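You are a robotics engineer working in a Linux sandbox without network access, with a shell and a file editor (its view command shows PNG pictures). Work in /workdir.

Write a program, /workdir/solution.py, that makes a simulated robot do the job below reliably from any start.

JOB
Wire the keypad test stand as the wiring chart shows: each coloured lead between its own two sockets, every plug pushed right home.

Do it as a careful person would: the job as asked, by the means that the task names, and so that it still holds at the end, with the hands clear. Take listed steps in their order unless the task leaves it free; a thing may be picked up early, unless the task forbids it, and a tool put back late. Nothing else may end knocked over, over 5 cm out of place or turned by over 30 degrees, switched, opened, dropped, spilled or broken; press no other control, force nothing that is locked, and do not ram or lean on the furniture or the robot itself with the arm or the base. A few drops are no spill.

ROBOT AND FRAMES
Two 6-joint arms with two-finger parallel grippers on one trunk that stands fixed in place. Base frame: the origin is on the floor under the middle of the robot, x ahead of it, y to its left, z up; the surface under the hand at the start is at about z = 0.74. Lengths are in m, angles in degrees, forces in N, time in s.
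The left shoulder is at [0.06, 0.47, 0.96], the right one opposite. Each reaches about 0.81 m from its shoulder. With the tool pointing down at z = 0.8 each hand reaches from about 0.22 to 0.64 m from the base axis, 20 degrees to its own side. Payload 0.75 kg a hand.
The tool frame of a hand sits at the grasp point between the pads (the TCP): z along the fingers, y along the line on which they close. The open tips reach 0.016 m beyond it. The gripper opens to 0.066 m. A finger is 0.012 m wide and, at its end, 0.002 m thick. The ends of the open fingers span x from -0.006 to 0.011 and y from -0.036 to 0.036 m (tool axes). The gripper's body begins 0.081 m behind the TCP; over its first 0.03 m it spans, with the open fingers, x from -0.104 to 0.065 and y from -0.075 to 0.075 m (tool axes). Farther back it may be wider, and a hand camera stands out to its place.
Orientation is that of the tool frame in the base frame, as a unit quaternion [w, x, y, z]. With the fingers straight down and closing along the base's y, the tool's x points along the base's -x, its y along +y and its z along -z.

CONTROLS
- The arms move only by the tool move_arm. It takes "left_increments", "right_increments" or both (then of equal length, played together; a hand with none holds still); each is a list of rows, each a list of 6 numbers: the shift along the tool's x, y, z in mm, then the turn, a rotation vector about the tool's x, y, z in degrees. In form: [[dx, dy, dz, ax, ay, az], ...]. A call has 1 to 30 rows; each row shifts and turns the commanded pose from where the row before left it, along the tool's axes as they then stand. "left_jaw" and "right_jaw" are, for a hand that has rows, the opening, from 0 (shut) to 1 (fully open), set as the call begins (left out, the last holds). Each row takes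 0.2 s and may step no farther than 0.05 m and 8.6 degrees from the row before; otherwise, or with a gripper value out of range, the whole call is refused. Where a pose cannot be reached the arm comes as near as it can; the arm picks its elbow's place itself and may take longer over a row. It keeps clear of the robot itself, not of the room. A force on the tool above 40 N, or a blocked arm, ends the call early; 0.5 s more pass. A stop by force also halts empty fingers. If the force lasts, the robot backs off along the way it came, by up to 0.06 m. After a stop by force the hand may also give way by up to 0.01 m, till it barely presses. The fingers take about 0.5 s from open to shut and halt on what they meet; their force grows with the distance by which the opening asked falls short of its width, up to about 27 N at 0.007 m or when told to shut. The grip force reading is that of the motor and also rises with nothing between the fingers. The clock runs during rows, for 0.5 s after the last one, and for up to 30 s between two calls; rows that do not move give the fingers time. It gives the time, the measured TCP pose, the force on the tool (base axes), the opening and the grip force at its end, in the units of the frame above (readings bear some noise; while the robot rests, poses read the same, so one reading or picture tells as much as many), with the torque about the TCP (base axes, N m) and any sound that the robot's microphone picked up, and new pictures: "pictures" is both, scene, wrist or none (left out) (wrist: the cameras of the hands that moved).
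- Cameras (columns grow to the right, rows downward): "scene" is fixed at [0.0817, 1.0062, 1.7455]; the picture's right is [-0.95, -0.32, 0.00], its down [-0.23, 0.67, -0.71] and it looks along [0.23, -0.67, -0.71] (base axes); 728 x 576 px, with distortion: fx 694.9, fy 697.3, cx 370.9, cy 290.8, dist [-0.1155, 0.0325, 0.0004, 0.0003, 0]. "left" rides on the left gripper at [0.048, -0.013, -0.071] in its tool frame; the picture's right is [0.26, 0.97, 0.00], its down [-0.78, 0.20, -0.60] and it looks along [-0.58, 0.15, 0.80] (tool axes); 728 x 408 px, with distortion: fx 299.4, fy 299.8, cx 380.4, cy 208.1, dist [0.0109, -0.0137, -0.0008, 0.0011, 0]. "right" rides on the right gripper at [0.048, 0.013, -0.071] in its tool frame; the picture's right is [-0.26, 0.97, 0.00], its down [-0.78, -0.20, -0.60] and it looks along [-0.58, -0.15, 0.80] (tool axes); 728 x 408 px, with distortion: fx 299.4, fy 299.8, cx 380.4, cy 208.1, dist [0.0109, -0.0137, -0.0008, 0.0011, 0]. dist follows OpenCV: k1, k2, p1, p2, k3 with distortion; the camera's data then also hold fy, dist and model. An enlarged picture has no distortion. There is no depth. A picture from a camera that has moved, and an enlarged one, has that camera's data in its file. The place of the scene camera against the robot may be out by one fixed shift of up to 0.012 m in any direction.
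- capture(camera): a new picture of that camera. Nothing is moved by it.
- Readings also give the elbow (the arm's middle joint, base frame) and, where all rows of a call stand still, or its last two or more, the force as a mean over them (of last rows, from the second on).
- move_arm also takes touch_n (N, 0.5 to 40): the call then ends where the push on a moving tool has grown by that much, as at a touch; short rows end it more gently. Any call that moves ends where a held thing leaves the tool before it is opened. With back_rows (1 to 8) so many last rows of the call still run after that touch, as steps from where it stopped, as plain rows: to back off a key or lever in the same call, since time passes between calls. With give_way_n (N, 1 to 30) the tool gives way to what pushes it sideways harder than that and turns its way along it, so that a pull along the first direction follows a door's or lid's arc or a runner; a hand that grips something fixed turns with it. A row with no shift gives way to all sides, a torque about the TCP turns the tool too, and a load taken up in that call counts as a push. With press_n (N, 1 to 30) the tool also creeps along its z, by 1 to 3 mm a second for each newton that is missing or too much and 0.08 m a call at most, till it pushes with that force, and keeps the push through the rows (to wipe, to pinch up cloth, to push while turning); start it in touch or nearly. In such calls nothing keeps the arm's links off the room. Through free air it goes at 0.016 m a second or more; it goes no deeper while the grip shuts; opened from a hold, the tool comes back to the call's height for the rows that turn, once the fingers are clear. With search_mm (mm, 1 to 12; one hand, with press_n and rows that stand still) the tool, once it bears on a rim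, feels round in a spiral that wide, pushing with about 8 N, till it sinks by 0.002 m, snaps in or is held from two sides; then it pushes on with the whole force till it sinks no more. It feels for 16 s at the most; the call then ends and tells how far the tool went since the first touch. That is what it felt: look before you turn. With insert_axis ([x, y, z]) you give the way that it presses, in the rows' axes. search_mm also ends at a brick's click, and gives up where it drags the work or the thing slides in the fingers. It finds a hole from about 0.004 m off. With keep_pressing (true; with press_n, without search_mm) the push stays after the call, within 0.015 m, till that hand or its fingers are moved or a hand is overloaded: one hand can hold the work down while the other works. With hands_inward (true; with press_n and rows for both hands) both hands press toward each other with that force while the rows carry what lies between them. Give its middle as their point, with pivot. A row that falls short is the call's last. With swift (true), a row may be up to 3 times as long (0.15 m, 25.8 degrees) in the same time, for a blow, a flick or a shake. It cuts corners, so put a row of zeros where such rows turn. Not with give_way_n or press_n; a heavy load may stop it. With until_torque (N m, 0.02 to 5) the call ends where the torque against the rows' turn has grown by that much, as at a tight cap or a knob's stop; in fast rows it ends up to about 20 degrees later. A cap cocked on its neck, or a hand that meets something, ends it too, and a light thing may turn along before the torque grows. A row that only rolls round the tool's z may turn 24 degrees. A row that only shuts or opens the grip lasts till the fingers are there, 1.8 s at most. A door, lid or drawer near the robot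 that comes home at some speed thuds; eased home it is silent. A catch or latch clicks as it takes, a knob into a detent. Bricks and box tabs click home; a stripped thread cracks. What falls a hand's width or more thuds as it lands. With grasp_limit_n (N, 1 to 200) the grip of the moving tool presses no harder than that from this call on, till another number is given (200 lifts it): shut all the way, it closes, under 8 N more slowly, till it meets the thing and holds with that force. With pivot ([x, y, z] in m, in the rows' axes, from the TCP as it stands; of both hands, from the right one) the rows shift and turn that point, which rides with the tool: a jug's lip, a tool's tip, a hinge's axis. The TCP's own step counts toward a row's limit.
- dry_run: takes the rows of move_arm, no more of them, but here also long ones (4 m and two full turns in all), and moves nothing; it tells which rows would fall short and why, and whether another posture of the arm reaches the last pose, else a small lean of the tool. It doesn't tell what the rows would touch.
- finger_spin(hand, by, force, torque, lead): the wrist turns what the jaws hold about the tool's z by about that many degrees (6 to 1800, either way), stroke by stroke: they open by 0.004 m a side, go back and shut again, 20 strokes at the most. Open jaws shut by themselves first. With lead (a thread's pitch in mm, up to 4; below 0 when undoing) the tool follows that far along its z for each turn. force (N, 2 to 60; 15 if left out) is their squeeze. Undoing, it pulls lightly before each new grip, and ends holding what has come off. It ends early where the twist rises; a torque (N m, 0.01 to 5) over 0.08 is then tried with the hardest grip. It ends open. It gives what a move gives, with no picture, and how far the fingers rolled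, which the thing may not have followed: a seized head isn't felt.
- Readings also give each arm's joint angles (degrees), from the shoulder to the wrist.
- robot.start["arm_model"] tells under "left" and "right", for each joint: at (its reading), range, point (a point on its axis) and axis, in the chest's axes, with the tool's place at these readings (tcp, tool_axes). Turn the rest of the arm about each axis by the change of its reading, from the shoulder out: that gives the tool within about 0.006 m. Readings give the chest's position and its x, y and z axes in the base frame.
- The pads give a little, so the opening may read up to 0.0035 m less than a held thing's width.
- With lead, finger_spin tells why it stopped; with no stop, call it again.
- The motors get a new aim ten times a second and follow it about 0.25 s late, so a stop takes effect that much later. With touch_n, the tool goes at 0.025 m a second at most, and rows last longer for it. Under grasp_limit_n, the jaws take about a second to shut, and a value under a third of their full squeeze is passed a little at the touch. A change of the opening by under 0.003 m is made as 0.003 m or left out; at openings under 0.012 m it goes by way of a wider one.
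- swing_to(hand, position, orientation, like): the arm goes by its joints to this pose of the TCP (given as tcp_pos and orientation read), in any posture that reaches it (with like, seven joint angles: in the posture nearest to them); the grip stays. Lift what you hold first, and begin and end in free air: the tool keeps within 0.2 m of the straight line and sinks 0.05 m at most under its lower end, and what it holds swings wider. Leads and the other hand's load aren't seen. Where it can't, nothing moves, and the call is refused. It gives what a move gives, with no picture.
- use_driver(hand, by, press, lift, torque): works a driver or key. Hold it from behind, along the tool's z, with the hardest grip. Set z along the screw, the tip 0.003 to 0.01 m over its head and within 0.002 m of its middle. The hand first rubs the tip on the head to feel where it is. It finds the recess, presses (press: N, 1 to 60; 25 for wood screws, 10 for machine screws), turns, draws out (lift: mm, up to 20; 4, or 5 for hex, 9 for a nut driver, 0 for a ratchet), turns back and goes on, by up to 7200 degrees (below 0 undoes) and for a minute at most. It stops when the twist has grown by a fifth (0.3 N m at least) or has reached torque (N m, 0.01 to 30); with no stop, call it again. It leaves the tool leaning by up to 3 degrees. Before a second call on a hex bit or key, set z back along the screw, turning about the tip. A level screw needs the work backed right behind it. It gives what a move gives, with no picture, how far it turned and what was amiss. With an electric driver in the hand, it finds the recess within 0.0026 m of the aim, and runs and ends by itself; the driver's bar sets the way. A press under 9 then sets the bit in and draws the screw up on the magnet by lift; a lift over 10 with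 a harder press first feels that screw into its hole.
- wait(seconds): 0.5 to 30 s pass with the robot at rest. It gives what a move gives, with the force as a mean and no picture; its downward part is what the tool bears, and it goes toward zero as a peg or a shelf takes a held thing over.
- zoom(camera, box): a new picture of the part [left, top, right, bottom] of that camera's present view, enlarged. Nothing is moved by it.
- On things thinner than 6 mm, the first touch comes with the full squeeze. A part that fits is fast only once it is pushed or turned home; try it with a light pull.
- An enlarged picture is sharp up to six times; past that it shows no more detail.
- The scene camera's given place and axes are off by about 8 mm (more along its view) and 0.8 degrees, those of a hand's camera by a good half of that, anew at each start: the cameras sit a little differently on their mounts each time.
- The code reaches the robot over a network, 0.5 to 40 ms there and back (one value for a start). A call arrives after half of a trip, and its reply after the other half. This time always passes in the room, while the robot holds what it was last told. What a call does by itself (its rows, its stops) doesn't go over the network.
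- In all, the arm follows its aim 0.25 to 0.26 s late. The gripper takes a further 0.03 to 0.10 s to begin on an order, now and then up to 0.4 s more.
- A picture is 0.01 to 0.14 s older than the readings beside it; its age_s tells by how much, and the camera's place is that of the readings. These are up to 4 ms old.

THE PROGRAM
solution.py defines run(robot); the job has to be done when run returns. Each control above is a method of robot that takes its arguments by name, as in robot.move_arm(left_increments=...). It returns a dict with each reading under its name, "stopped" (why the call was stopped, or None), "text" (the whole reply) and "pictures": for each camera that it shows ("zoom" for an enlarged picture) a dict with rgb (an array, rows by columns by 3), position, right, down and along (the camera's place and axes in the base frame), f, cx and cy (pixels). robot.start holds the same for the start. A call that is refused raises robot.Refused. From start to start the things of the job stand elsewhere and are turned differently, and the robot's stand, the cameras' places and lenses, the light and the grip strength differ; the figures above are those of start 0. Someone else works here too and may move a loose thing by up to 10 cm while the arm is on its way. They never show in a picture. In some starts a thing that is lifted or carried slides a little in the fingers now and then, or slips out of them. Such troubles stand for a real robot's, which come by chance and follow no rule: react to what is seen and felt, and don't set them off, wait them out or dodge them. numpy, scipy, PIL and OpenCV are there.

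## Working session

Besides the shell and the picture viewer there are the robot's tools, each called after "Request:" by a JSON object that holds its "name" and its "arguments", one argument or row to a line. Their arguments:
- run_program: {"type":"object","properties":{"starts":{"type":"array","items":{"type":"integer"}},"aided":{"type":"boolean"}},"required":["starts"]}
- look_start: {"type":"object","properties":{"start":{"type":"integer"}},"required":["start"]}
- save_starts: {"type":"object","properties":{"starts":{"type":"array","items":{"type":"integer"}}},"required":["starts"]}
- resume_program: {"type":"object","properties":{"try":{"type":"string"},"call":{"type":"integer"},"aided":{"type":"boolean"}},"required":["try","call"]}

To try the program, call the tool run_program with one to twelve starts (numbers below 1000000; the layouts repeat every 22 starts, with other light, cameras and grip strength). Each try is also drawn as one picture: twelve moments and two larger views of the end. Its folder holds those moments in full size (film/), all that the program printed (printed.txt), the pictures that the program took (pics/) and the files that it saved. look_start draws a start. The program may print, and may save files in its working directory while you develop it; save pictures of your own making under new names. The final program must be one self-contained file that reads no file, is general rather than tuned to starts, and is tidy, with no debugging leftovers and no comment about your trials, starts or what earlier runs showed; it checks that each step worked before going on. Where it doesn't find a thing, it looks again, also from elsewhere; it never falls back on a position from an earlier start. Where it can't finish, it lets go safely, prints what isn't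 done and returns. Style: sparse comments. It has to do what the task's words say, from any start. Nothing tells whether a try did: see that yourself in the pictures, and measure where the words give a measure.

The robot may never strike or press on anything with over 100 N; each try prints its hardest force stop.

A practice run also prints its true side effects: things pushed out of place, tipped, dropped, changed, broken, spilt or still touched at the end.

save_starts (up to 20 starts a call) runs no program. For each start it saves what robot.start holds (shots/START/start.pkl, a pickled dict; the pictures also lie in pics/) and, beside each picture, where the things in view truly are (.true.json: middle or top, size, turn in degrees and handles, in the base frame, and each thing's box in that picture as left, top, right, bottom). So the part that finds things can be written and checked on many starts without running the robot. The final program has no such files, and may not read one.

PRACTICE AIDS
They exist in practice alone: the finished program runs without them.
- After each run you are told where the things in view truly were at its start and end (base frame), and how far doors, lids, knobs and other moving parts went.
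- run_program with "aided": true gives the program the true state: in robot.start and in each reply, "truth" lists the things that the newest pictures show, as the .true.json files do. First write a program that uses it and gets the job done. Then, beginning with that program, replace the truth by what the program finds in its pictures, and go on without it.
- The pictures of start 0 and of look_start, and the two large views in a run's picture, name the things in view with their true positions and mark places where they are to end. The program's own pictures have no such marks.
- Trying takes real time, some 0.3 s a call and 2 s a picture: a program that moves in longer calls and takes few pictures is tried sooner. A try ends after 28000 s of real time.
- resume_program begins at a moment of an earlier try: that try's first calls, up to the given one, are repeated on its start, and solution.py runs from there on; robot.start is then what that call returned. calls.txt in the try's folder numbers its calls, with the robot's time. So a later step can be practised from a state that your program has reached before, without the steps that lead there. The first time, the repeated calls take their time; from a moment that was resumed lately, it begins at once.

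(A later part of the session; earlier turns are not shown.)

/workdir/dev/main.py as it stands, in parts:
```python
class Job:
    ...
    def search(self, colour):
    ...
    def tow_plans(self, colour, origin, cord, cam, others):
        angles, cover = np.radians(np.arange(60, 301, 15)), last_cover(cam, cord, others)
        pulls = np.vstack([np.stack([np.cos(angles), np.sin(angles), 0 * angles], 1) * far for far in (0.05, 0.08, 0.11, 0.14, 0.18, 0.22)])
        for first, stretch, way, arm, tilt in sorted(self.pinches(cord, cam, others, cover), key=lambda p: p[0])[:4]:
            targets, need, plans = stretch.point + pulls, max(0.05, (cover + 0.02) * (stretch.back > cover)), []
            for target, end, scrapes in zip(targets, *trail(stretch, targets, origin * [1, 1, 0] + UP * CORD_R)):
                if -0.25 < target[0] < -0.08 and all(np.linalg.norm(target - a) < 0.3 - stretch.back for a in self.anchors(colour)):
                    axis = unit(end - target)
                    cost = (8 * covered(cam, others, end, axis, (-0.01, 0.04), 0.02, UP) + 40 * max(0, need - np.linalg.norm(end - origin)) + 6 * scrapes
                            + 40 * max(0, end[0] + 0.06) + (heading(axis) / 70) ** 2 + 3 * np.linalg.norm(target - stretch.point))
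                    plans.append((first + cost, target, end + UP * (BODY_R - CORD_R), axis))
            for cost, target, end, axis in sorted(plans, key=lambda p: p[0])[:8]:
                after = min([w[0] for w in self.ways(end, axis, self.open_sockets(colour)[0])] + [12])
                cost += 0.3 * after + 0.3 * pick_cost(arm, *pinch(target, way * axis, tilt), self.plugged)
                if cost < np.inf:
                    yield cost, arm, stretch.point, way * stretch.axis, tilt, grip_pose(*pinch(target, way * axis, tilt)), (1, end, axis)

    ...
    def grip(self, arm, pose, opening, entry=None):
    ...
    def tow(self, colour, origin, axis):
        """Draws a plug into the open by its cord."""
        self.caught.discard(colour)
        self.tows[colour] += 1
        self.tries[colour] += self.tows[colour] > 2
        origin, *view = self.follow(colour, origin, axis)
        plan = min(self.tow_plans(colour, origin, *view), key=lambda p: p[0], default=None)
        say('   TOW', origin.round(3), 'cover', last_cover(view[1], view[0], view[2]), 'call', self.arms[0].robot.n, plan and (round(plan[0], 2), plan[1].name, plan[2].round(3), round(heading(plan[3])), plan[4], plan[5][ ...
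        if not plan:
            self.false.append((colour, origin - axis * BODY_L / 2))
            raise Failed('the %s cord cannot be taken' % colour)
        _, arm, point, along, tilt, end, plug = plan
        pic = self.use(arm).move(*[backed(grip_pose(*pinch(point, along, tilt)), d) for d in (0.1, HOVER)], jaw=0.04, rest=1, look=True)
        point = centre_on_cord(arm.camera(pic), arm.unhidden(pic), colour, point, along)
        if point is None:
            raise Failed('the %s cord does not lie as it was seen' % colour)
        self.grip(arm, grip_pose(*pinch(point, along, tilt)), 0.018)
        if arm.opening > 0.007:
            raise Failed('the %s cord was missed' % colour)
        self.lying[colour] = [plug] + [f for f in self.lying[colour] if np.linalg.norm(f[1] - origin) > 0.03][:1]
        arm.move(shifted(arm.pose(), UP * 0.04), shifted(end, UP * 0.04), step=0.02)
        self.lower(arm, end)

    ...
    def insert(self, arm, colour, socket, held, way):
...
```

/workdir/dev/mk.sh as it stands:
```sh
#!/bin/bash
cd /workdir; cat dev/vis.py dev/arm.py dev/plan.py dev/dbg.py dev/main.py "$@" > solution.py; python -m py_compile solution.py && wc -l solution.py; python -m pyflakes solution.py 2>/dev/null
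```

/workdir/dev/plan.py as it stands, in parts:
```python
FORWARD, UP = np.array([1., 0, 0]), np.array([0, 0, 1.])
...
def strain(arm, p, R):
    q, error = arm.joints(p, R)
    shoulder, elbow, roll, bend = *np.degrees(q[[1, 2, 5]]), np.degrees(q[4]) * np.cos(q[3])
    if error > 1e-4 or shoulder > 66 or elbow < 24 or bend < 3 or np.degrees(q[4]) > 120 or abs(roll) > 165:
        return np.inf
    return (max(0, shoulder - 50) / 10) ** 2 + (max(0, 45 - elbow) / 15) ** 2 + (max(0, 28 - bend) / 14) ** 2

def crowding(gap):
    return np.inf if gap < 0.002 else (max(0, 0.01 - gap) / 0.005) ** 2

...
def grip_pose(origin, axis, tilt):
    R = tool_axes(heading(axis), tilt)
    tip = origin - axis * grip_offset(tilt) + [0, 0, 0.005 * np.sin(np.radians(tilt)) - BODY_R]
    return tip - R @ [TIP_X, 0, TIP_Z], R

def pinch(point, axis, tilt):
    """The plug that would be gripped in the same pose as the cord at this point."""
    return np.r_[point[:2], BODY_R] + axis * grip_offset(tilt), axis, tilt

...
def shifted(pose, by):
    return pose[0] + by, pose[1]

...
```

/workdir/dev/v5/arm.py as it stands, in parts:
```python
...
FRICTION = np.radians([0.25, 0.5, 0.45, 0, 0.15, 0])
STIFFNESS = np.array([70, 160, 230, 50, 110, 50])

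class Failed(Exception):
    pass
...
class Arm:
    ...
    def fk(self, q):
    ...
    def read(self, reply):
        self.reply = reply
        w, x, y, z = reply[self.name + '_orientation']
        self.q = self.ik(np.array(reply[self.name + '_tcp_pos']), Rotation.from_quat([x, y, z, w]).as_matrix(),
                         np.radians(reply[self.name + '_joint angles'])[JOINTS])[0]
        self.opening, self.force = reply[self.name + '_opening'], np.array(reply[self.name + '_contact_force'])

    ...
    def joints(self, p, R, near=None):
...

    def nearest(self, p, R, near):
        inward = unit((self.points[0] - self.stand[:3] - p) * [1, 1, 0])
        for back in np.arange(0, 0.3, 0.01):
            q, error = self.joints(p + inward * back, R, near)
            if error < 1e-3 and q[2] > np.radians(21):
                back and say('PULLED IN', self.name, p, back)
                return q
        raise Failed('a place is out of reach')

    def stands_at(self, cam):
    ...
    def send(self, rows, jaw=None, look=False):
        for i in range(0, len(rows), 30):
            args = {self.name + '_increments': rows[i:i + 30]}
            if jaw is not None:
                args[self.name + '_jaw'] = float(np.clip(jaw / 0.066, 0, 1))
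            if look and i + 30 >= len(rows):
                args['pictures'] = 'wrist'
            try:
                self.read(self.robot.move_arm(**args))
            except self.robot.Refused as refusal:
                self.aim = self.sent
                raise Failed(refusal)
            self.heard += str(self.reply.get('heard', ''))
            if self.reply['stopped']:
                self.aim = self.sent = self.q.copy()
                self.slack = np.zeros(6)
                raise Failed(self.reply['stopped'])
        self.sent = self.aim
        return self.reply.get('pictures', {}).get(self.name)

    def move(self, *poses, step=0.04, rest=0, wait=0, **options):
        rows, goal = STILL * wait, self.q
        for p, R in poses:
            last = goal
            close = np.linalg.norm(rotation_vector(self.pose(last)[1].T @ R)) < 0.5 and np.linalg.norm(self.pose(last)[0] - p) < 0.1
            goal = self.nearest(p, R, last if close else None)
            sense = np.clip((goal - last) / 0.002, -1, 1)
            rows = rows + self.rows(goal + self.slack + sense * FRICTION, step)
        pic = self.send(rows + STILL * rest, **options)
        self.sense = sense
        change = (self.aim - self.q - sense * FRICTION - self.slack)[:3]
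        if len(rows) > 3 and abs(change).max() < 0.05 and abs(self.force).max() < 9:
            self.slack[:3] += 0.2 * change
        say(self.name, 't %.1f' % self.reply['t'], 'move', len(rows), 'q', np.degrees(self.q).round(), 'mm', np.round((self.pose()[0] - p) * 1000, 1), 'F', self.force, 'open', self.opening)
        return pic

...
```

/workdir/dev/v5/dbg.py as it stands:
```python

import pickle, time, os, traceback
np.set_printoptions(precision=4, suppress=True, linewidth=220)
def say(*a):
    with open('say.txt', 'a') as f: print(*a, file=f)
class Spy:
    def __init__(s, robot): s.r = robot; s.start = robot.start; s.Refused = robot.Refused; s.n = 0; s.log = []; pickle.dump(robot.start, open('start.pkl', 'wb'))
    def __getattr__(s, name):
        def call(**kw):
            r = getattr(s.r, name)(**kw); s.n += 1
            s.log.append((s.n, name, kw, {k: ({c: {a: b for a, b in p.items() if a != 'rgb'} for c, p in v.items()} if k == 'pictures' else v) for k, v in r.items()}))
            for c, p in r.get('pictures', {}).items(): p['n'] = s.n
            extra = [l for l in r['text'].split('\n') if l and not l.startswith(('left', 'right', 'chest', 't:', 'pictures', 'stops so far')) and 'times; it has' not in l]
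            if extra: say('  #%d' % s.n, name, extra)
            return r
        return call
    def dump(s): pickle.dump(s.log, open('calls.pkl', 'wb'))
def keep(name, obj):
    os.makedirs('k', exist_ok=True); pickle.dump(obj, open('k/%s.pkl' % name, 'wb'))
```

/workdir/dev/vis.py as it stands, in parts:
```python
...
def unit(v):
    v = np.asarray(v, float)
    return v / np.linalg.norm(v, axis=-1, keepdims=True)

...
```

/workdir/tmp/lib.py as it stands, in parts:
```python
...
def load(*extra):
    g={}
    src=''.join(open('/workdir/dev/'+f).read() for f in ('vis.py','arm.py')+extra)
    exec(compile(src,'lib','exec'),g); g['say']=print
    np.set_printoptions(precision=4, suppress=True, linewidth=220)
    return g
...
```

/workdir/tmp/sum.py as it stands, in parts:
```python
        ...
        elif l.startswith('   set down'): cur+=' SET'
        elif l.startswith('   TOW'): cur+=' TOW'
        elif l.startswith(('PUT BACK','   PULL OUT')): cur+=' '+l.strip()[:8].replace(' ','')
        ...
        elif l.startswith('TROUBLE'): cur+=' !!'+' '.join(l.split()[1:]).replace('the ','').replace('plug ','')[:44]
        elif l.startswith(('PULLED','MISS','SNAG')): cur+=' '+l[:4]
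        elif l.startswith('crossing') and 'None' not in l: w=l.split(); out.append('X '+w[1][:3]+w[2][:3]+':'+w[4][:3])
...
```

```bash
cd /workdir && ls runs/018_start57/film | head -20; python - <<'E'
import glob,re,numpy as np
rows=[]
for f in glob.glob('runs/01[678]_*/say.txt'):
    for l in open(f):
        m=re.match(r'(left|right) t (\S+) move (\d+) q \[([^\]]*)\] mm \[([^\]]*)\]',l)
        if m: rows.append((f[5:-8],m[1],np.array(m[4].split(),float),np.array(m[5].split(),float)))
E_=np.array([r[2][2] for r in rows]); D=np.array([np.linalg.norm(r[3]) for r in rows])
ok=np.array([r[0]!='018_start57' for r in rows])
for lo in range(100,146,4): 
    k=ok&(E_>=lo)&(E_<lo+4); print(lo,k.sum(),k.sum() and (D[k].mean().round(1),D[k].max().round(1)))
print(np.percentile(D[ok],[50,90,99,99.9,100]))
for r,d in zip(rows,D):
    if (d>13 or r[2][2]>=138) and r[0]!='018_start57': print(r[0],r[1],r[2],r[3])
E
```

```text
00_0s.png
01_26s.png
02_50s.png
03_77s.png
04_101s.png
05_132s.png
06_157s.png
07_197s.png
08_248s.png
09_310s.png
10_384s.png
11_454s.png
100 138 (np.float64(3.9), np.float64(43.0))
104 104 (np.float64(4.0), np.float64(38.9))
108 133 (np.float64(3.1), np.float64(10.0))
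112 86 (np.float64(6.2), np.float64(44.4))
116 59 (np.float64(5.1), np.float64(40.5))
120 134 (np.float64(3.4), np.float64(21.3))
124 157 (np.float64(2.9), np.float64(7.4))
128 38 (np.float64(3.4), np.float64(10.7))
132 15 (np.float64(3.3), np.float64(5.7))
136 5 (np.float64(2.6), np.float64(3.0))
140 2 (np.float64(4.0), np.float64(4.4))
144 0 0
[  3.34962684   7.10070419  42.03339241  64.72039847 102.27184363]
016_start3 right [ 19.  44.  42.   9. 107.  15.] [-11.5  38.6   4.9]
016_start34 left [73. 33. 84.  0. 48. -2.] [ 1.1 12.4 42. ]
016_start34 left [ 72.  38.  75.   6.  54. -27.] [-1.  16.1 38.5]
016_start34 left [ 71.  30.  75.   6.  65. -26.] [-2.3 16.  28.8]
016_start34 left [ 19. -25. 118.  -1.  87.  24.] [-7.9 14.  34.1]
016_start34 left [ 55.  33.  85. -16.  54.  63.] [-1.8 13.8 39.7]
016_start34 left [ 41.  26. 102. -19.  40.  59.] [-3.1 11.3 41.4]
016_start34 left [ 38.  25.  90. -12.  54.  47.] [-5.3 11.9 35.6]
016_start34 left [64. 44. 38. -2. 99. 68.] [-4.1 10.4 38.1]
016_start34 left [55. 36. 80. -1. 45.  5.] [-2.5 15.6 40.1]
016_start34 left [ 51.  38.  81. -23.  50.  69.] [-1.9 13.3 39.6]
016_start34 left [ 51.  38.  81. -23.  50.  69.] [-2.1 11.8 40.6]
016_start34 left [ 49.  37.  70. -18.  61.  62.] [-1.  13.6 32. ]
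016_start34 left [83. 39. 47. -2. 95. 87.] [-3.7 12.6 39.1]
016_start34 left [ 80.  39.  50. -13.  89.  85.] [ 0.  13.4 40.1]
016_start34 left [ 76.  45.  47. -25.  83.  84.] [ 2.5 12.1 38.1]
016_start34 left [ 21. -25. 118.  -1.  86.  26.] [-3.2 11.6 37.2]
016_start34 left [50. 15. 84. 10. 91. 53.] [-2.8 11.3 39.6]
016_start34 left [ 48.  15.  70.  10. 107.  54.] [-1.8 12.1 32.1]
016_start34 left [ 18.  28.  64.   4. 102.  24.] [-3.6 10.6 37.3]
016_start34 left [ 10.  35.  53.   2. 108.  17.] [-3.2 11.2 37.7]
016_start34 left [24. 15. 85.  5. 95. 29.] [-4.1 10.3 38.6]
016_start34 left [ 8.  9. 94.  2. 93. 13.] [-2.1 11.2 36.5]
016_start34 left [  1.  33.  56.  -0. 107.   6.] [-1.1  9.5 35.9]
016_start34 left [ 37.  26.  66.   8. 100.  42.] [-5.3 13.9 42.2]
016_start34 left [ 24.  -8. 113.   5.  88.  28.] [-2.6 12.1 40.1]
016_start34 left [ 21.  -9.  99.   5. 105.  26.] [-3.2 13.8 35.3]
016_start34 left [ 23.  25.  69.   5. 100.  28.] [-3.7 12.7 41.6]
016_start34 left [24. 15. 84.  5. 95. 29.] [-2.7 11.7 38.3]
016_start34 left [ 11.  35.  52.   2. 108.  17.] [-2.7 11.4 38.1]
016_start34 left [ 38.  28.  65.   8. 100.  43.] [-5.8  9.3 37.7]
016_start34 left [ 8.  8. 94.  1. 93. 13.] [-2.1  9.9 38.2]
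016_start34 left [ 24.  -8. 113.   5.  88.  28.] [-1.2 11.6 38.1]
016_start34 left [  1.  33.  57.  -0. 106.   6.] [-3.7 10.4 37.1]
016_start34 left [50. 14. 85. 10. 91. 53.] [-7.  16.6 44.1]
016_start34 left [  66.   16.  112.   -1.   57. -164.] [-2.2 15.9 39.7]
016_start34 left [  66.    7.  107.   -1.   71. -164.] [-3.1 15.1 35.7]
016_start34 left [ 62.   4. 100.  12.  84.  64.] [-1.5 14.3 33.4]
016_start34 left [49. 15. 84. 10. 91. 53.] [-1.  15.1 38.6]
016_start34 left [ 37.  27.  65.   8. 100.  43.] [-2.2 12.9 39.7]
016_start34 left [ 24.  -8. 112.   5.  89.  29.] [-2.2 10.7 41.1]
016_start34 left [ 80.  39.  52. -13.  88.  85.] [-5.  12.6 36.7]
016_start34 left [56. 31. 61. -2. 88. 61.] [-0.9 14.5 33.3]
016_start34 left [24. 15. 85.  5. 94. 29.] [-2.8 11.2 38. ]
016_start34 left [ 77.  44.  49. -25.  82.  84.] [-4.2 12.1 38.6]
016_start34 left [  38.   42.   73.    8.   90. -154.] [-3.9 14.3 37.2]
016_start34 left [ 49.  33.  89. -16.  80. 154.] [-1.8 12.9 40.1]
016_start34 left [ 50.  27.  82. -16.  93. 152.] [-1.6 14.  37.5]
016_start34 left [41. 16. 82.  8. 93. 46.] [-1.9 12.7 40.7]
016_start34 left [49. 16. 84. 10. 91. 53.] [-1.6 13.6 31.8]
016_start34 left [ 37.  28.  63.   8. 101.  43.] [ 0.1 13.8 42.3]
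016_start34 left [24. 15. 84.  5. 95. 29.] [ 0.1 15.2 40. ]
016_start34 left [56. 31. 60. -1. 90. 60.] [-4.3 11.3 40.5]
016_start34 left [ 24.  -8. 112.   5.  89.  28.] [-0.2 12.6 42.6]
016_start34 left [ 8.  9. 92.  2. 94. 13.] [ 1.7 11.9 42.5]
016_start34 left [ 80.  39.  50. -14.  89.  85.] [-2.1 11.4 39.4]
016_start34 left [ 76.  45.  47. -25.  83.  84.] [ 2.7 12.8 39.8]
016_start34 left [  41.   28.   91.    4.   69. -146.] [-1.7 11.9 43.1]
016_start34 left [  40.   22.   85.    3.   83. -146.] [-2.3 13.5 38.2]
016_start34 left [41. 16. 82.  8. 94. 45.] [-1.  12.4 41. ]
016_start34 left [49. 16. 84. 10. 91. 53.] [-2.4 12.6 33.2]
016_start34 left [ 37.  27.  65.   8. 100.  43.] [-1.2 14.3 41.7]
016_start34 left [24. 15. 84.  5. 95. 29.] [-0.9 13.1 39.6]
016_start34 left [56. 32. 58. -1. 90. 60.] [-1.7  8.3 41.2]
016_start34 left [ 24.  -7. 113.   5.  88.  29.] [-0.9 11.2 39.5]
016_start34 left [ 8.  8. 94.  2. 93. 13.] [-1.4 10.1 39.4]
016_start34 left [ 80.  40.  49. -14.  90.  85.] [-3.6  9.4 41.9]
016_start34 left [ 76.  45.  47. -25.  83.  84.] [ 1.1 12.4 39.8]
016_start34 left [ 10.  34.  53.   2. 108.  16.] [-5.3 16.5 44.8]
016_start34 left [ -0.  33.  56.  -0. 107.   6.] [-2.  15.5 34.7]
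016_start34 left [-10.   9.  93.  -3.  93.  -4.] [-1.7 10.1 36.2]
016_start34 left [ 20. -25. 117.  -1.  87.  25.] [-1.3 12.1 38.6]
016_start32 right [ 64.  69.  32. -24.  79.  80.] [ 65.6 -78.4  -3.1]
016_start32 left [ 60.  27.  94. -16.  36.  36.] [  1.4   2.1 -14.1]
017_start30 left [48. 29. 65. 13. 94. 52.] [ 1.8  1.9 17.9]
017_start30 left [ 56.  25. 104. -17.  52. 107.] [-0.9  1.8 13.4]
016_start39 right [19. 13. 95.  4. 86. 18.] [-9.1 22.4  7. ]
016_start39 right [19. 12. 95.  4. 86. 17.] [-8.6 20.2  5.7]
016_start39 left [ 25.   7. 141.  42.  27. -92.] [ 0.4 -3.4  1.4]
016_start39 left [ 23.  -2. 140.  33.  36. -84.] [ 0.8 -3.8  2. ]
018_start40 left [ 71.  13. 114. -25.  47.  75.] [-2.3  6.5 22. ]
018_start40 left [ 22. -25. 122.  -0.  84.  23.] [-10.6   6.7  17.2]
018_start40 left [ 56.  33.  89. -10.  47.  34.] [-5.5  8.  15.7]
018_start40 left [ 44.  34.  93. -15.  46.  55.] [-8.1  6.5 13.5]
018_start40 left [ 56.  40.  87. -11.  43.  35.] [-6.1 10.1  7.1]
018_start40 left [ 59.  26. 107. -16.  34.  37.] [-7.9 12.6  7.2]
018_start40 left [ 72.  33.  96. -25.  53.  91.] [-5.2 13.1  5.6]
018_start40 left [ 72.  39.  96. -28.  46.  96.] [ 14.7   3.4 -91.9]
018_start40 left [56. 47. 56. 12. 87. 56.] [ 11.9   2.6 -94.5]
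```

```bash
cd /workdir && python - <<'E'
import pickle,glob,re,collections,numpy as np
C=collections.Counter(); ex={}
for f in sorted(glob.glob('runs/01[5678]_*/calls.pkl')):
    for n,name,kw,r in pickle.load(open(f,'rb')):
        if name!='move_arm': continue
        for l in r['text'].split('\n'):
            if re.match(r'(t|left_\w+( angles)?|right_\w+( angles)?|chest \w+|stops so far|pictures|heard):',l) or not l: continue
            k=re.sub(r'-?[\d.]+','#',l)[:210]; C[k]+=1; ex.setdefault(k,[]).append((f[5:-10],n))
for k,v in C.most_common(): print(v,k,ex[k][:6] if v<40 else '')
L=pickle.load(open('runs/018_start57/calls.pkl','rb'))
print(L[95][0],[l for l in L[95][3]['text'].split('\n') if not l.startswith(('right','chest'))]); print(list(L[87][3].keys()))
E
```

```text
5586 left joints allow a turn about the tool's z of: [#, #] 
2626 right joints allow a turn about the tool's z of: [#, #] 
462 left_mean force: [#, #, #] 
462 right_mean force: [#, #, #] 
206 stopped in row # (left hand): the arm was blocked; the commanded pose is now the measured one 
150 stopped in row # (right hand): the arm was blocked; the commanded pose is now the measured one 
11 left hand out of reach, approached as far as the arm can: row # (row #: the arm would meet the robot's body; short by # m and # degrees) [('016_start34', 133), ('017_start30', 115), ('018_start40', 241), ('018_start40', 242), ('018_start40', 279), ('018_start57', 62)]
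6 stopped in row # (left hand): the force on the tool passed its limit at # N (the readings are from after the stop); the commanded pose is now the measured one [('016_start30', 314), ('016_start30', 541), ('016_start32', 211), ('016_start32', 212), ('018_start40', 281), ('018_start57', 97)]
1 stopped in row # (left hand): the arm was blocked (hand on the robot's body); the commanded pose is now the measured one [('018_start57', 87)]
96 ['t: 146.5', 'left_tcp_pos: [0.2678, 0.3287, 0.7589]', 'left_orientation: [0.129, -0.444, 0.884, 0.062]', 'left_contact_force: [-3.6, 4.1, 39.4]', 'left_moment: [0.03, 0.44, 0.05]', 'left_opening: 0.011', 'left_grasp_force: 33.1', 'left_joint angles: [47.1, 17.0, 0.0, 141.6, -35.5, 28.9, 132.8]', 'left_elbow: [0.1581, 0.364, 1.2302]', "left hand out of reach, approached as far as the arm can: row 1 (row 1: the arm would meet the robot's body; short by 0.013 m and 1.0 degrees)", "left joints allow a turn about the tool's z of: [100.0, 0.0]", 'stops so far: 1']
['stopped', 'text', 't', 'left_tcp_pos', 'left_orientation', 'left_contact_force', 'left_moment', 'left_opening', 'left_grasp_force', 'left_joint angles', 'left_elbow', 'left hand out of reach, approached as far as the arm can', 'right_tcp_pos', 'right_orientation', 'right_contact_force', 'right_moment', 'right_opening', 'right_grasp_force', 'right_joint angles', 'right_elbow', "left joints allow a turn about the tool's z of", 'chest position', 'chest axes', 'stops so far', 'pictures']
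```

```bash
cd /workdir && python - <<'E'
import pickle,glob,re,collections,numpy as np
from scipy.spatial.transform import Rotation as Ro
np.set_printoptions(precision=3,suppress=True,linewidth=200)
for f in sorted(glob.glob('runs/01[5678]_*/calls.pkl')):
    for n,name,kw,r in pickle.load(open(f,'rb')):
        for k in r:
            if 'out of reach' in k:
                a=k.split()[0]; w,x,y,z=r[a+'_orientation']; R=Ro.from_quat([x,y,z,w]).as_matrix()
                print(f[5:-10],n,len(kw[a+'_increments']),r[a+'_tcp_pos'],'toolx',R[:,0].round(2),'z',R[:,2].round(2),r[a+'_joint angles'],re.sub(r"the arm would meet the robot's body; ",'',r[k]))
E
```

```text
016_start34 133 14 [0.2123, -0.041, 0.8492] toolx [-0.25  0.93 -0.26] z [ 0.07 -0.25 -0.97] [73.4, 33.3, 0.0, 83.7, 0.0, 48.1, -1.7] row 12 (row 12: short by 0.015 m and 0.0 degrees)
017_start30 115 3 [0.2504, 0.042, 0.7741] toolx [-0.83 -0.46 -0.32] z [ 0.29  0.13 -0.95] [73.8, 40.2, 0.0, 88.5, -22.4, 56.3, 115.8] row 2 (row 2: short by 0.007 m and 0.0 degrees)
018_start40 241 2 [0.2633, 0.103, 0.7821] toolx [-0.92  0.21 -0.35] z [ 0.34 -0.06 -0.94] [69.2, 26.9, 0.0, 113.6, -33.0, 33.2, 83.6] row 2 (row 2: short by 0.005 m and 0.0 degrees)
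018_start40 242 4 [0.2633, 0.103, 0.7817] toolx [-0.92  0.2  -0.35] z [ 0.34 -0.06 -0.94] [69.2, 26.9, 0.0, 113.6, -33.0, 33.1, 83.6] row 1 (row 1: short by 0.004 m and 0.0 degrees)
018_start40 279 8 [0.2657, 0.0542, 0.7593] toolx [-0.94 -0.06 -0.34] z [ 0.34  0.06 -0.94] [72.1, 38.7, 0.0, 95.6, -28.1, 46.2, 96.0] row 3 (row 3: short by 0.011 m and 1.0 degrees)
018_start57 62 3 [0.2276, 0.273, 0.7695] toolx [-0.8  -0.58 -0.15] z [ 0.12  0.1  -0.99] [56.4, 13.9, 0.0, 140.3, -19.0, 28.1, 109.1] row 3 (row 3: short by 0.004 m and 0.0 degrees)
018_start57 74 4 [0.2258, 0.292, 0.7745] toolx [-0.87 -0.48 -0.15] z [ 0.12  0.1  -0.99] [54.2, 11.0, 0.0, 143.7, -19.1, 27.4, 100.2] row 2 (row 2: short by 0.004 m and 0.0 degrees)
018_start57 86 6 [0.221, 0.3006, 0.7747] toolx [-0.87 -0.47 -0.14] z [ 0.09  0.13 -0.99] [54.0, 10.7, 0.0, 144.3, -18.2, 29.0, 99.1] row 3 (row 3: short by 0.003 m and 1.0 degrees)
018_start57 88 6 [0.2235, 0.298, 0.7775] toolx [-0.87 -0.48 -0.15] z [ 0.1   0.12 -0.99] [53.9, 10.2, 0.0, 143.9, -18.1, 29.2, 99.0] row 3 (row 3: short by 0.02 m and 0.0 degrees)
018_start57 90 13 [0.2527, 0.3248, 0.77] toolx [-0.57 -0.77 -0.27] z [ 0.15  0.23 -0.96] [49.7, 13.9, 0.0, 142.5, -30.2, 31.6, 130.3] row 11 (row 11: short by 0.015 m and 0.0 degrees)
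018_start57 96 13 [0.2678, 0.3287, 0.7589] toolx [-0.57 -0.77 -0.28] z [ 0.17  0.22 -0.96] [47.1, 17.0, 0.0, 141.6, -35.5, 28.9, 132.8] row 1 (row 1: short by 0.013 m and 1.0 degrees)
```

View /workdir/runs/018_start57/film/05_132s.png

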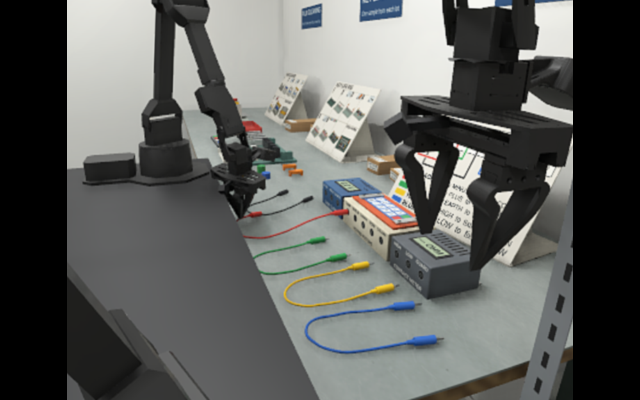

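```bash
cd /workdir && cat > solution.py <<'E'
import numpy as np, pickle
from itertools import product
from scipy.spatial.transform import Rotation
def turn(axis, deg): return Rotation.from_euler(axis, deg, degrees=True).as_matrix()
def tool_axes(yaw=0, tilt=0, roll=0): return turn('z', yaw) @ turn('x', roll) @ turn('y', -tilt) @ np.diag([-1., 1, -1])
def run(robot):
    out = []
    S = robot.start
    for name, side in (('left', 1), ('right', -1)):
        w, x, y, z = S[name + '_orientation']
        p0, R0 = np.array(S[name + '_tcp_pos']), Rotation.from_quat([x, y, z, w]).as_matrix()
        if name == 'left':
            probes = list(product((0.12,), (0.76, 0.81, 0.86, 0.91, 0.97), (-90, -60, -30, 0, 30, 60, 90), (5, 20, 35))) + list(product((0.3, 0.44, 0.54), (0.76, 0.82, 0.95), (-45, 0, 45), (10, 25)))
        else:
            probes = list(product((-0.12, -0.33), (0.76, 0.82), (-60, -30, 0, 30, 60), (5, 20)))
        for y, z, yaw, tilt in probes:
            R = tool_axes(yaw, tilt)
            p = np.array([0.36, y, z])
            rows = [np.r_[R0.T @ (np.array([0.37, y, 0.95]) - p0) * 1000, np.degrees(Rotation.from_matrix(R0.T @ R).as_rotvec())].tolist(), np.r_[R.T @ (p - [0.37, y, 0.95]) * 1000, 0, 0, 0].tolist()]
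            rows += [np.r_[R.T @ [-7., 0, 0], 0, 0, 0].tolist()] * 28
            try:
                t = robot.dry_run(**{name + '_increments': rows})['text']
            except robot.Refused as e:
                t = 'REFUSED ' + str(e)
            out.append((name, y, z, yaw, tilt, t))
    pickle.dump(out, open('probe.pkl', 'wb'))
E
```

```text
(no output)
```

Request:
{"name": "run_program", "arguments": {
  "starts": [0],
  "aided": true
}}

```text
start 0: the program ran to its end; ended at 1 s after 199 calls; force stops 0; side effects: none; picture: runs/019_start0/film.png
truly, at the start (base frame, m): black test lead middle [0.446, 0.431, 0.743]; black plug middle [0.536, 0.5, 0.746], turned -76.0 degrees; black plug middle [0.558, 0.413, 0.746], turned -76.0 degrees; red test lead middle [0.321, 0.253, 0.743]; red plug middle [0.435, 0.259, 0.746], turned -110.0 degrees; red plug middle [0.403, 0.174, 0.746], turned -110.0 degrees; green test lead middle [0.33, 0.057, 0.743]; green plug middle [0.433, 0.106, 0.746], turned -88.0 degrees; green plug middle [0.437, 0.016, 0.746], turned -88.0 degrees; yellow test lead middle [0.33, -0.1, 0.744]; yellow plug middle [0.417, -0.028, 0.746], turned -71.0 degrees; yellow plug middle [0.443, -0.108, 0.747], turned -74.0 degrees; blue test lead middle [0.38, -0.187, 0.743]; blue plug middle [0.494, -0.193, 0.746], turned -116.0 degrees; blue plug middle [0.454, -0.273, 0.746], turned -115.0 degrees
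truly, at the end (base frame, m): black test lead middle [0.446, 0.431, 0.743]; black plug middle [0.536, 0.5, 0.746], turned -76.0 degrees; black plug middle [0.558, 0.413, 0.746], turned -76.0 degrees; red test lead middle [0.321, 0.253, 0.743]; red plug middle [0.435, 0.259, 0.746], turned -110.0 degrees; red plug middle [0.403, 0.174, 0.746], turned -110.0 degrees; green test lead middle [0.33, 0.057, 0.743]; green plug middle [0.433, 0.106, 0.746], turned -88.0 degrees; green plug middle [0.437, 0.016, 0.746], turned -88.0 degrees; yellow test lead middle [0.33, -0.1, 0.744]; yellow plug middle [0.417, -0.028, 0.746], turned -71.0 degrees; yellow plug middle [0.443, -0.108, 0.747], turned -74.0 degrees; blue test lead middle [0.38, -0.187, 0.743]; blue plug middle [0.494, -0.193, 0.746], turned -116.0 degrees; blue plug middle [0.454, -0.273, 0.746], turned -115.0 degrees
```

```bash
cd /workdir && bash dev/mk.sh && python - <<'E'
import pickle
P=pickle.load(open('runs/019_start0/probe.pkl','rb'))
for i in (9,10,40,90): print(P[i][:5],P[i][5][:700],'\n')
E
```

```text
1491 solution.py
```

```bash
cd /workdir && ls runs/019_start0; python - <<'E'
import pickle
P=pickle.load(open('/workdir/runs/019_start0/probe.pkl','rb'))
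print(len(P))
for i in (9,10,40,90): print(P[i][:5],P[i][5][:700],'\n')
E
```

```text
calls.txt
film
film.png
pics
printed.txt
probe.pkl
solution.py
199
('left', 0.12, 0.76, 0, 5) left hand would fall short: row 20, 21, 22, 23, 24, 25, 26, 27, 28, 29, 30 (row 20: the arm would meet the robot's body; short by 0.005 m and 0.0 degrees; no clear posture reaches the last pose from here) 

('left', 0.12, 0.76, 0, 20) left hand would fall short: row 17, 18, 19, 20, 21, 22, 23, 24, 25, 26, 27, 28, 29, 30 (row 17: the arm would meet the robot's body; short by 0.008 m and 0.0 degrees; no clear posture reaches the last pose from here) 

('left', 0.12, 0.81, 90, 20) left hand would fall short: row 22, 23, 24, 25, 26, 27, 28, 29, 30 (row 22: the arm would meet the robot's body; short by 0.008 m and 0.0 degrees; no clear posture reaches the last pose from here) 

('left', 0.12, 0.97, -30, 5) every row is in reach 
```

```bash
cd /workdir && cat > tmp/b2.py <<'E'
import pickle,re,numpy as np,collections
P=pickle.load(open('/workdir/runs/019_start0/probe.pkl','rb'))
D=[]
T=collections.defaultdict(list)
for name,y,z,yaw,tilt,t in P:
    m=re.search(r'\(row (\d+): ([^;]*); short by ([\d.]+)',t)
    if m:
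        row=int(m[1]); x=0.36-0.007*max(0,row-2)+float(m[3]); body='body' in m[2]
        s='%3d%s'%(round(x*1000),' ' if body and row>2 else '?')
        if body and row>2: D.append((name,x,y,z,yaw,tilt))
    else: s=' -  '; D.append((name,None,y,z,yaw,tilt))
    T[name,y,z,tilt].append(s)
if __name__=='__main__':
    for k,v in T.items(): print(k,' '.join(v))
E
python tmp/b2.py
```

```text
('left', 0.12, 0.76, 5) 239  243  236  239  231  242  234 
('left', 0.12, 0.76, 20) 250  260  259  263  247  261  250 
('left', 0.12, 0.76, 35) 249  276? 271  273  271  365? 391?
('left', 0.12, 0.81, 5) 225  228  214  193  215  228  225 
('left', 0.12, 0.81, 20) 228  234  223  200  223  234  228 
('left', 0.12, 0.81, 35) 232  256? 239  219  241  365? 391?
('left', 0.12, 0.86, 5)  -    -    -    -    -    -    -  
('left', 0.12, 0.86, 20)  -    -    -    -    -    -    -  
('left', 0.12, 0.86, 35)  -    -    -    -    -   365? 391?
('left', 0.12, 0.91, 5)  -    -    -    -    -    -    -  
('left', 0.12, 0.91, 20)  -    -    -    -    -    -    -  
('left', 0.12, 0.91, 35)  -    -    -    -    -   365? 391?
('left', 0.12, 0.97, 5)  -    -    -    -    -    -    -  
('left', 0.12, 0.97, 20)  -    -    -    -    -    -    -  
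('left', 0.12, 0.97, 35)  -    -    -    -    -   365? 391?
('left', 0.3, 0.76, 10) 247  253  247 
('left', 0.3, 0.76, 25) 261  267  261 
('left', 0.3, 0.82, 10) 219  192  219 
('left', 0.3, 0.82, 25) 224  196  225 
('left', 0.3, 0.95, 10)  -    -    -  
('left', 0.3, 0.95, 25)  -    -    -  
('left', 0.44, 0.76, 10) 247  252  247 
('left', 0.44, 0.76, 25) 262  404? 262 
('left', 0.44, 0.82, 10) 229  233  232 
('left', 0.44, 0.82, 25) 246  256  244 
('left', 0.44, 0.95, 10)  -    -    -  
('left', 0.44, 0.95, 25)  -    -   171 
('left', 0.54, 0.76, 10) 247  253  247 
('left', 0.54, 0.76, 25) 262  267  262 
('left', 0.54, 0.82, 10) 232  231  220 
('left', 0.54, 0.82, 25) 245  253  228 
('left', 0.54, 0.95, 10)  -    -    -  
('left', 0.54, 0.95, 25)  -    -    -  
('right', -0.12, 0.76, 5) 243  232  238  235  244 
('right', -0.12, 0.76, 20) 261  247  264  260  261 
('right', -0.12, 0.82, 5) 223  210  191  210  222 
('right', -0.12, 0.82, 20) 226  214  194  214  226 
('right', -0.33, 0.76, 5) 251  231  243  239  250 
('right', -0.33, 0.76, 20) 262  250  264  297? 262 
('right', -0.33, 0.82, 5) 225  212  192  212  224 
('right', -0.33, 0.82, 20) 229  218  197  216  229 
```

```bash
cd /workdir && cat > tmp/b3.py <<'E'
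import sys; sys.path.insert(0,'/workdir/tmp')
from b2 import D
import numpy as np
from itertools import product
from scipy.spatial.transform import Rotation
def turn(axis, deg): return Rotation.from_euler(axis, deg, degrees=True).as_matrix()
def tool_axes(yaw=0, tilt=0, roll=0): return turn('z', yaw) @ turn('x', roll) @ turn('y', -tilt) @ np.diag([-1., 1, -1])
def pts(cx,cz,w,wz):
    t=np.linspace(0,1,5)[:,None]; E=[]
    for s in (1,-1):
        E+=[([cx,s*0.03,cz],[cx,s*0.03,cz-0.035]),([0.035,s*0.075,-0.081],[0.035,s*0.075,-0.11]),([w,s*w,-0.11],[w,s*w,wz])]
    return np.vstack([np.array(a)*(1-t)+np.array(b)*t for a,b in E])
def limit(P,X0,Z0,z,yaw,tilt):
    Q=P@tool_axes(yaw,tilt).T; low=Q[:,2]+z<Z0
    return (X0-Q[low,0]).max() if low.any() else 0.16
res=[]
for X0,Z0,cx,cz,w,wz in product((0.15,0.155,0.16,0.165),(0.88,0.89,0.9,0.91),(0.06,0.07,0.08),(-0.06,-0.075,-0.09),(0.02,0.03),(-0.2,)):
    P=pts(cx,cz,w,wz); e=np.array([max(limit(P,X0,Z0,z,yaw,tilt),0.164)-(x or 0.164) for n,x,y,z,yaw,tilt in D if abs(y)<0.4])
    res.append((np.sqrt(np.mean(np.where(e<0,3*e,e)**2)),X0,Z0,cx,cz,w,wz,e.min(),e.max()))
for r in sorted(res)[:6]: print(np.round(r,4))
E
python tmp/b3.py; python - <<'E'
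import pickle,glob,re,numpy as np
from scipy.spatial.transform import Rotation as Ro
# how near to the body do ordinary runs go
out=[]
for f in sorted(glob.glob('/workdir/runs/01[678]_*/calls.pkl')):
    best=[]
    for n,name,kw,r in pickle.load(open(f,'rb')):
        if name!='move_arm': continue
        a='left' if 'left_increments' in kw else 'right'
        p=r[a+'_tcp_pos']
        if p[2]<0.83: best.append(p[0])
    out.append((f.split('/')[-2][4:],round(min(best),3)))
print(out)
E
```

```text
[ 0.0239  0.16    0.89    0.06   -0.075   0.02   -0.2    -0.015   0.0908]
[ 0.024   0.16    0.89    0.06   -0.075   0.03   -0.2    -0.015   0.0908]
[ 0.0248  0.16    0.89    0.06   -0.06    0.03   -0.2    -0.0174  0.0921]
[ 0.0248  0.16    0.89    0.06   -0.06    0.02   -0.2    -0.0174  0.0921]
[ 0.0249  0.155   0.89    0.06   -0.075   0.03   -0.2    -0.02    0.0858]
[ 0.0249  0.155   0.89    0.06   -0.075   0.02   -0.2    -0.02    0.0858]
[('start23', 0.286), ('start24', 0.388), ('start26', 0.311), ('start28', 0.32), ('start3', 0.349), ('start30', 0.305), ('start32', 0.325), ('start33', 0.345), ('start34', 0.303), ('start37', 0.373), ('start38', 0.337), ('start39', 0.301), ('start24', 0.304), ('start28', 0.299), ('start30', 0.25), ('start32', 0.269), ('start34', 0.269), ('start39', 0.324), ('start40', 0.258), ('start41', 0.287), ('start42', 0.258), ('start43', 0.319), ('start44', 0.367), ('start49', 0.333), ('start51', 0.341), ('start53', 0.358), ('start57', 0.221), ('start58', 0.296)]
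```

```bash
cd /workdir && grep -h -B0 -A0 'closed 0.00\|closed 0.0 ' runs/01[78]_*/say.txt | awk '{print $2,$3}' | tr '\n' ';'; echo; python - <<'E'
a=open('dev/arm.py').read()
a=a.replace('''    def nearest(self, p, R, near):
        inward = unit((self.points[0] - self.stand[:3] - p) * [1, 1, 0])
        for back in np.arange(0, 0.3, 0.01):
            q, error = self.joints(p + inward * back, R, near)
            if error < 1e-3 and q[2] > np.radians(21):
                back and say('PULLED IN', self.name, p, back)
                return q
        raise Failed('a place is out of reach')
''','''    def room(self, q):
        """The gap between the hand and the platform that the arms stand on."""
        p, R, _ = self.fk(q)
        return (p - R[:, 2] * 0.07 - PLATFORM)[[0, 2]].max()

    def nearest(self, p, R, near):
        inward = unit((self.points[0] - self.stand[:3] - p) * [1, 1, 0])
        for back in np.arange(0, 0.3, 0.01):
            q, error = self.joints(p + inward * back, R, near)
            if error < 1e-3 and q[2] > np.radians(21):
                back and say('PULLED IN', self.name, p, back)
                self.room(q) < 0.006 and say('PUSHED OUT', self.name, p, self.room(q))
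                ahead = 0.006 - self.room(q)
                return q if ahead < 0 else self.joints(p + inward * back + FORWARD * ahead, R, q)[0]
        raise Failed('a place is out of reach')
''')
a=a.replace("STIFFNESS = np.array([70, 160, 230, 50, 110, 50])\n","STIFFNESS = np.array([70, 160, 230, 50, 110, 50])\nPLATFORM = np.array([0.24, 0, 0.95])\n")
a=a.replace('''            if self.reply['stopped']:
                self.aim = self.sent = self.q.copy()
                self.slack = np.zeros(6)
                raise Failed(self.reply['stopped'])
''','''            if self.reply['stopped'] or 'out of reach' in self.reply['text']:
                self.aim = self.sent = self.q.copy()
                self.slack = np.zeros(6)
                raise Failed(self.reply['stopped'] or 'the arm fell short')
''')
a=a.replace('''        change = (self.aim - self.q - sense * FRICTION - self.slack)[:3]
        if len(rows) > 3 and abs(change).max() < 0.05 and abs(self.force).max() < 9:
            self.slack[:3] += 0.2 * change
''','''        change = self.aim - self.q - sense * FRICTION - self.slack
        if len(rows) > 3 and abs(self.force).max() < 9:
            if self.opening > 0.016 and np.linalg.norm(self.fk(goal)[0] - self.fk(self.q)[0]) > 0.012:
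                say('RESYNC', np.degrees(change).round(1))
                self.aim = self.sent = self.aim - change
            elif abs(change[:3]).max() < 0.05:
                self.slack[:3] += 0.2 * change[:3]
''')
open('dev/arm.py','w').write(a)
p=open('dev/plan.py').read()
p=p.replace("    return (max(0, shoulder - 50) / 10) ** 2 + (max(0, 45 - elbow) / 15) ** 2 + (max(0, 28 - bend) / 14) ** 2",
"    return (max(0, shoulder - 50) / 10) ** 2 + (max(0, 45 - elbow) / 15) ** 2 + (max(0, 28 - bend) / 14) ** 2 + crowding(arm.room(q) - 0.008)")
open('dev/plan.py','w').write(p)
m=open('dev/main.py').read()
m=m.replace("if -0.25 < target[0] < -0.08 and all(","if PLATFORM[0] + 0.035 - self.stand[0] < target[0] < -0.08 and all(")
m=m.replace('''        self.grip(arm, grip_pose(*pinch(point, along, tilt)), 0.018)
        if arm.opening > 0.007:
            raise Failed('the %s cord was missed' % colour)
''','''        pose = grip_pose(*pinch(point, along, tilt))
        for deeper in (0, 0.0025, 0.005):
            self.grip(arm, shifted(pose, -UP * deeper), 0.018)
            if arm.opening > 0.0006 or arm.force[2] > 8:
                break
        if not 0.0006 < arm.opening < 0.007:
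            raise Failed('the %s cord was missed' % colour)
''')
open('dev/main.py','w').write(m)
d=open('dev/dbg.py').read()
d=d.replace("not l.startswith(('left', 'right', 'chest', 't:', 'pictures', 'stops so far'))","(not l.startswith(('left', 'right', 'chest', 't:', 'pictures', 'stops so far')) or 'out of reach' in l)")
open('dev/dbg.py','w').write(d)
s=open('tmp/sum.py').read()
s=s.replace("('PULLED','MISS','SNAG')","('PULLED','MISS','SNAG','PUSHED','RESYNC')").replace("elif l.startswith('   TOW')","elif l.startswith('   closed 0.0 '): cur+=' empty'\n        elif l.startswith('   TOW')")
open('tmp/sum.py','w').write(s)
E
bash dev/mk.sh; for r in 018_start42:249:305 018_start53:391:458; do IFS=: read d a b <<< "$r"; sed -n "${a},${b}p" runs/$d/say.txt | grep -E 'tip|push|#' | cut -c1-110 | tail -32 | awk '/push/{printf "%s %s %s ", $2,$3,$4; next} {print}' | sed 's/ \[\]//; s/  */ /g' ; echo; done
```

```text
0.0021 33.2; ;0.003 32.9; ;0.0017 33.1; ;0.0023 32.9; ;0.0023 32.5; ;0.0029 33.2; ;0.0026 32.9; ;0.0029 33.5; ;0.0 24.9; ;0.0018 33.4; ;0.002 33.1; ;0.0023 33.4; ;0.002 32.9; ;0.0014 32.5; ;0.0029 32.5; ;0.0026 32.9; ;0.002 32.9; ;0.0049 32.4; ;0.0025 32.6; ;0.0022 32.8; ;0.0021 33.3; ;0.0027 32.5; ;0.0027 33.3; ;0.0 25.6; ;0.0 26.0; ;0.0027 32.9;
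1507 solution.py
 tip [-21. -3.6 -0.3] [ 0.3 -3.1] F [-2.6 1.6 0.6] snap
 tip [-4.1 1.1 0.1] [0.3 0.2] F [-2.7 1.2 0. ] snap
 tip [-1.7 0.6 0.6] [0.1 0.8] F [-2.3 0.7 0.9] snap
 tip [ 0.6 -0.5 0.2] [0. 0.3] F [-7. 2.6 3.7] 
5 0 0 tip [ 0.7 -0.8 0.2] [0.1 0.1] F [-11.7 2.9 5.4] 
10 0 0 tip [ 3.4 -1. 1. ] [-0.3 0.5] F [-10.9 -3. -3.9] 
15 0 0 tip [ 7.2 -1.1 1.4] [-0.5 0.9] F [-15.9 -0.7 1.5] 
19 0 -2 tip [ 8.7 -1.4 0.8] [-0.3 0.6] F [-25. 0.9 6.6] 
21 0 -4 tip [ 8.8 -1.7 0.4] [-0.4 0.3] F [-28. 1.8 6.2] 
22 0 2 tip [ 8.9 -2.1 0.2] [-0.4 0.2] F [-25.4 -2.7 -2.6] 
24 0 -6 tip [ 9.2 -2. -0.1] [-0.4 0.3] F [-32.3 -0.5 9.7] 
24 -4 0 tip [ 9.3 -2. -0.5] [-0.2 0.3] F [-27.9 -0.8 -0.9] 
24 4 -2 tip [ 9.7 -2.5 -0.1] [-0.7 0.2] F [-30.3 -4.2 -0.7] 
26 0 -7 tip [10.6 -2.3 -0.1] [-0.7 0.2] F [-31.2 -0.9 6.6] 
 #146 move_arm ['heard: snap']
26 0 4 tip [13.7 -2.2 1.2] [-0.5 0.6] F [-24.2 -5.2 -4.1] snap
28 -3 -4 tip [15.5 -2.3 1.5] [-0.3 0.8] F [-29.7 2.7 3.6] snap
 tip [15.5 -0.6 1.4] [0. 0.6] F [-4.3 2.7 3.3] snap

 tip [ 6.3 -0.2 -0.4] [0.1 0.6] F [-13.8 0.7 -0.7] 
15 0 0 tip [ 6.7 -0.5 -0.7] [-0. 0.2] F [-23.6 7.2 2.3] 
19 0 -2 tip [ 7.5 -0.9 -0.8] [-0.2 0.2] F [-23.4 -0.1 2.8] 
 #212 move_arm ['stopped in row 1 (left hand): the arm was blocked; the commanded pose is now the measured on
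21 0 -4 tip [ 8. -0.8 -0.6] [0.1 0.3] F [-25.2 -1.4 2.3] 
 #214 move_arm ['stopped in row 1 (left hand): the arm was blocked; the commanded pose is now the measured on
 #215 move_arm ['stopped in row 3 (left hand): the arm was blocked; the commanded pose is now the measured on
22 0 2 tip [7.9 0.2 0.1] [0.1 0.3] F [-0.9 3.1 2. ] 
 #216 move_arm ['stopped in row 2 (left hand): the arm was blocked; the commanded pose is now the measured on
24 0 -6 tip [ 8.4 -1.1 -0.6] [-0.4 0.6] F [-28.4 1. 3.7] 
 #218 move_arm ['stopped in row 1 (left hand): the arm was blocked; the commanded pose is now the measured on
24 -4 0 tip [ 8.3 -0.8 -0.4] [-0.1 0.4] F [-22.3 -0.7 -1.7] 
 #220 move_arm ['stopped in row 1 (left hand): the arm was blocked; the commanded pose is now the measured on
 #221 move_arm ['stopped in row 3 (left hand): the arm was blocked; the commanded pose is now the measured on
24 4 -2 tip [ 8.7 -0. 0.5] [-0.3 0.6] F [-0.8 1.6 0.5] 
26 0 -7 tip [10.4 -1.1 -1. ] [-0.1 0.2] F [-34.2 7.2 11.3] 
 #223 move_arm ['stopped in row 1 (left hand): the arm was blocked; the commanded pose is now the measured on
 #224 move_arm ['heard: snap', 'stopped in row 3 (left hand): the arm was blocked; the commanded pose is now 
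26 0 4 tip [13.8 0.2 2.5] [-0.2 1.1] F [-1.1 1.3 1.4] snap
 #225 move_arm ['stopped in row 3 (left hand): the arm was blocked; the commanded pose is now the measured on
28 -3 -4 tip [15. -0.1 2.3] [0. 0.9] F [-1.5 2.9 1.4] snap
 tip [15. -0.1 2.1] [0.3 0.6] F [-3.5 3.7 2.9] snap
```

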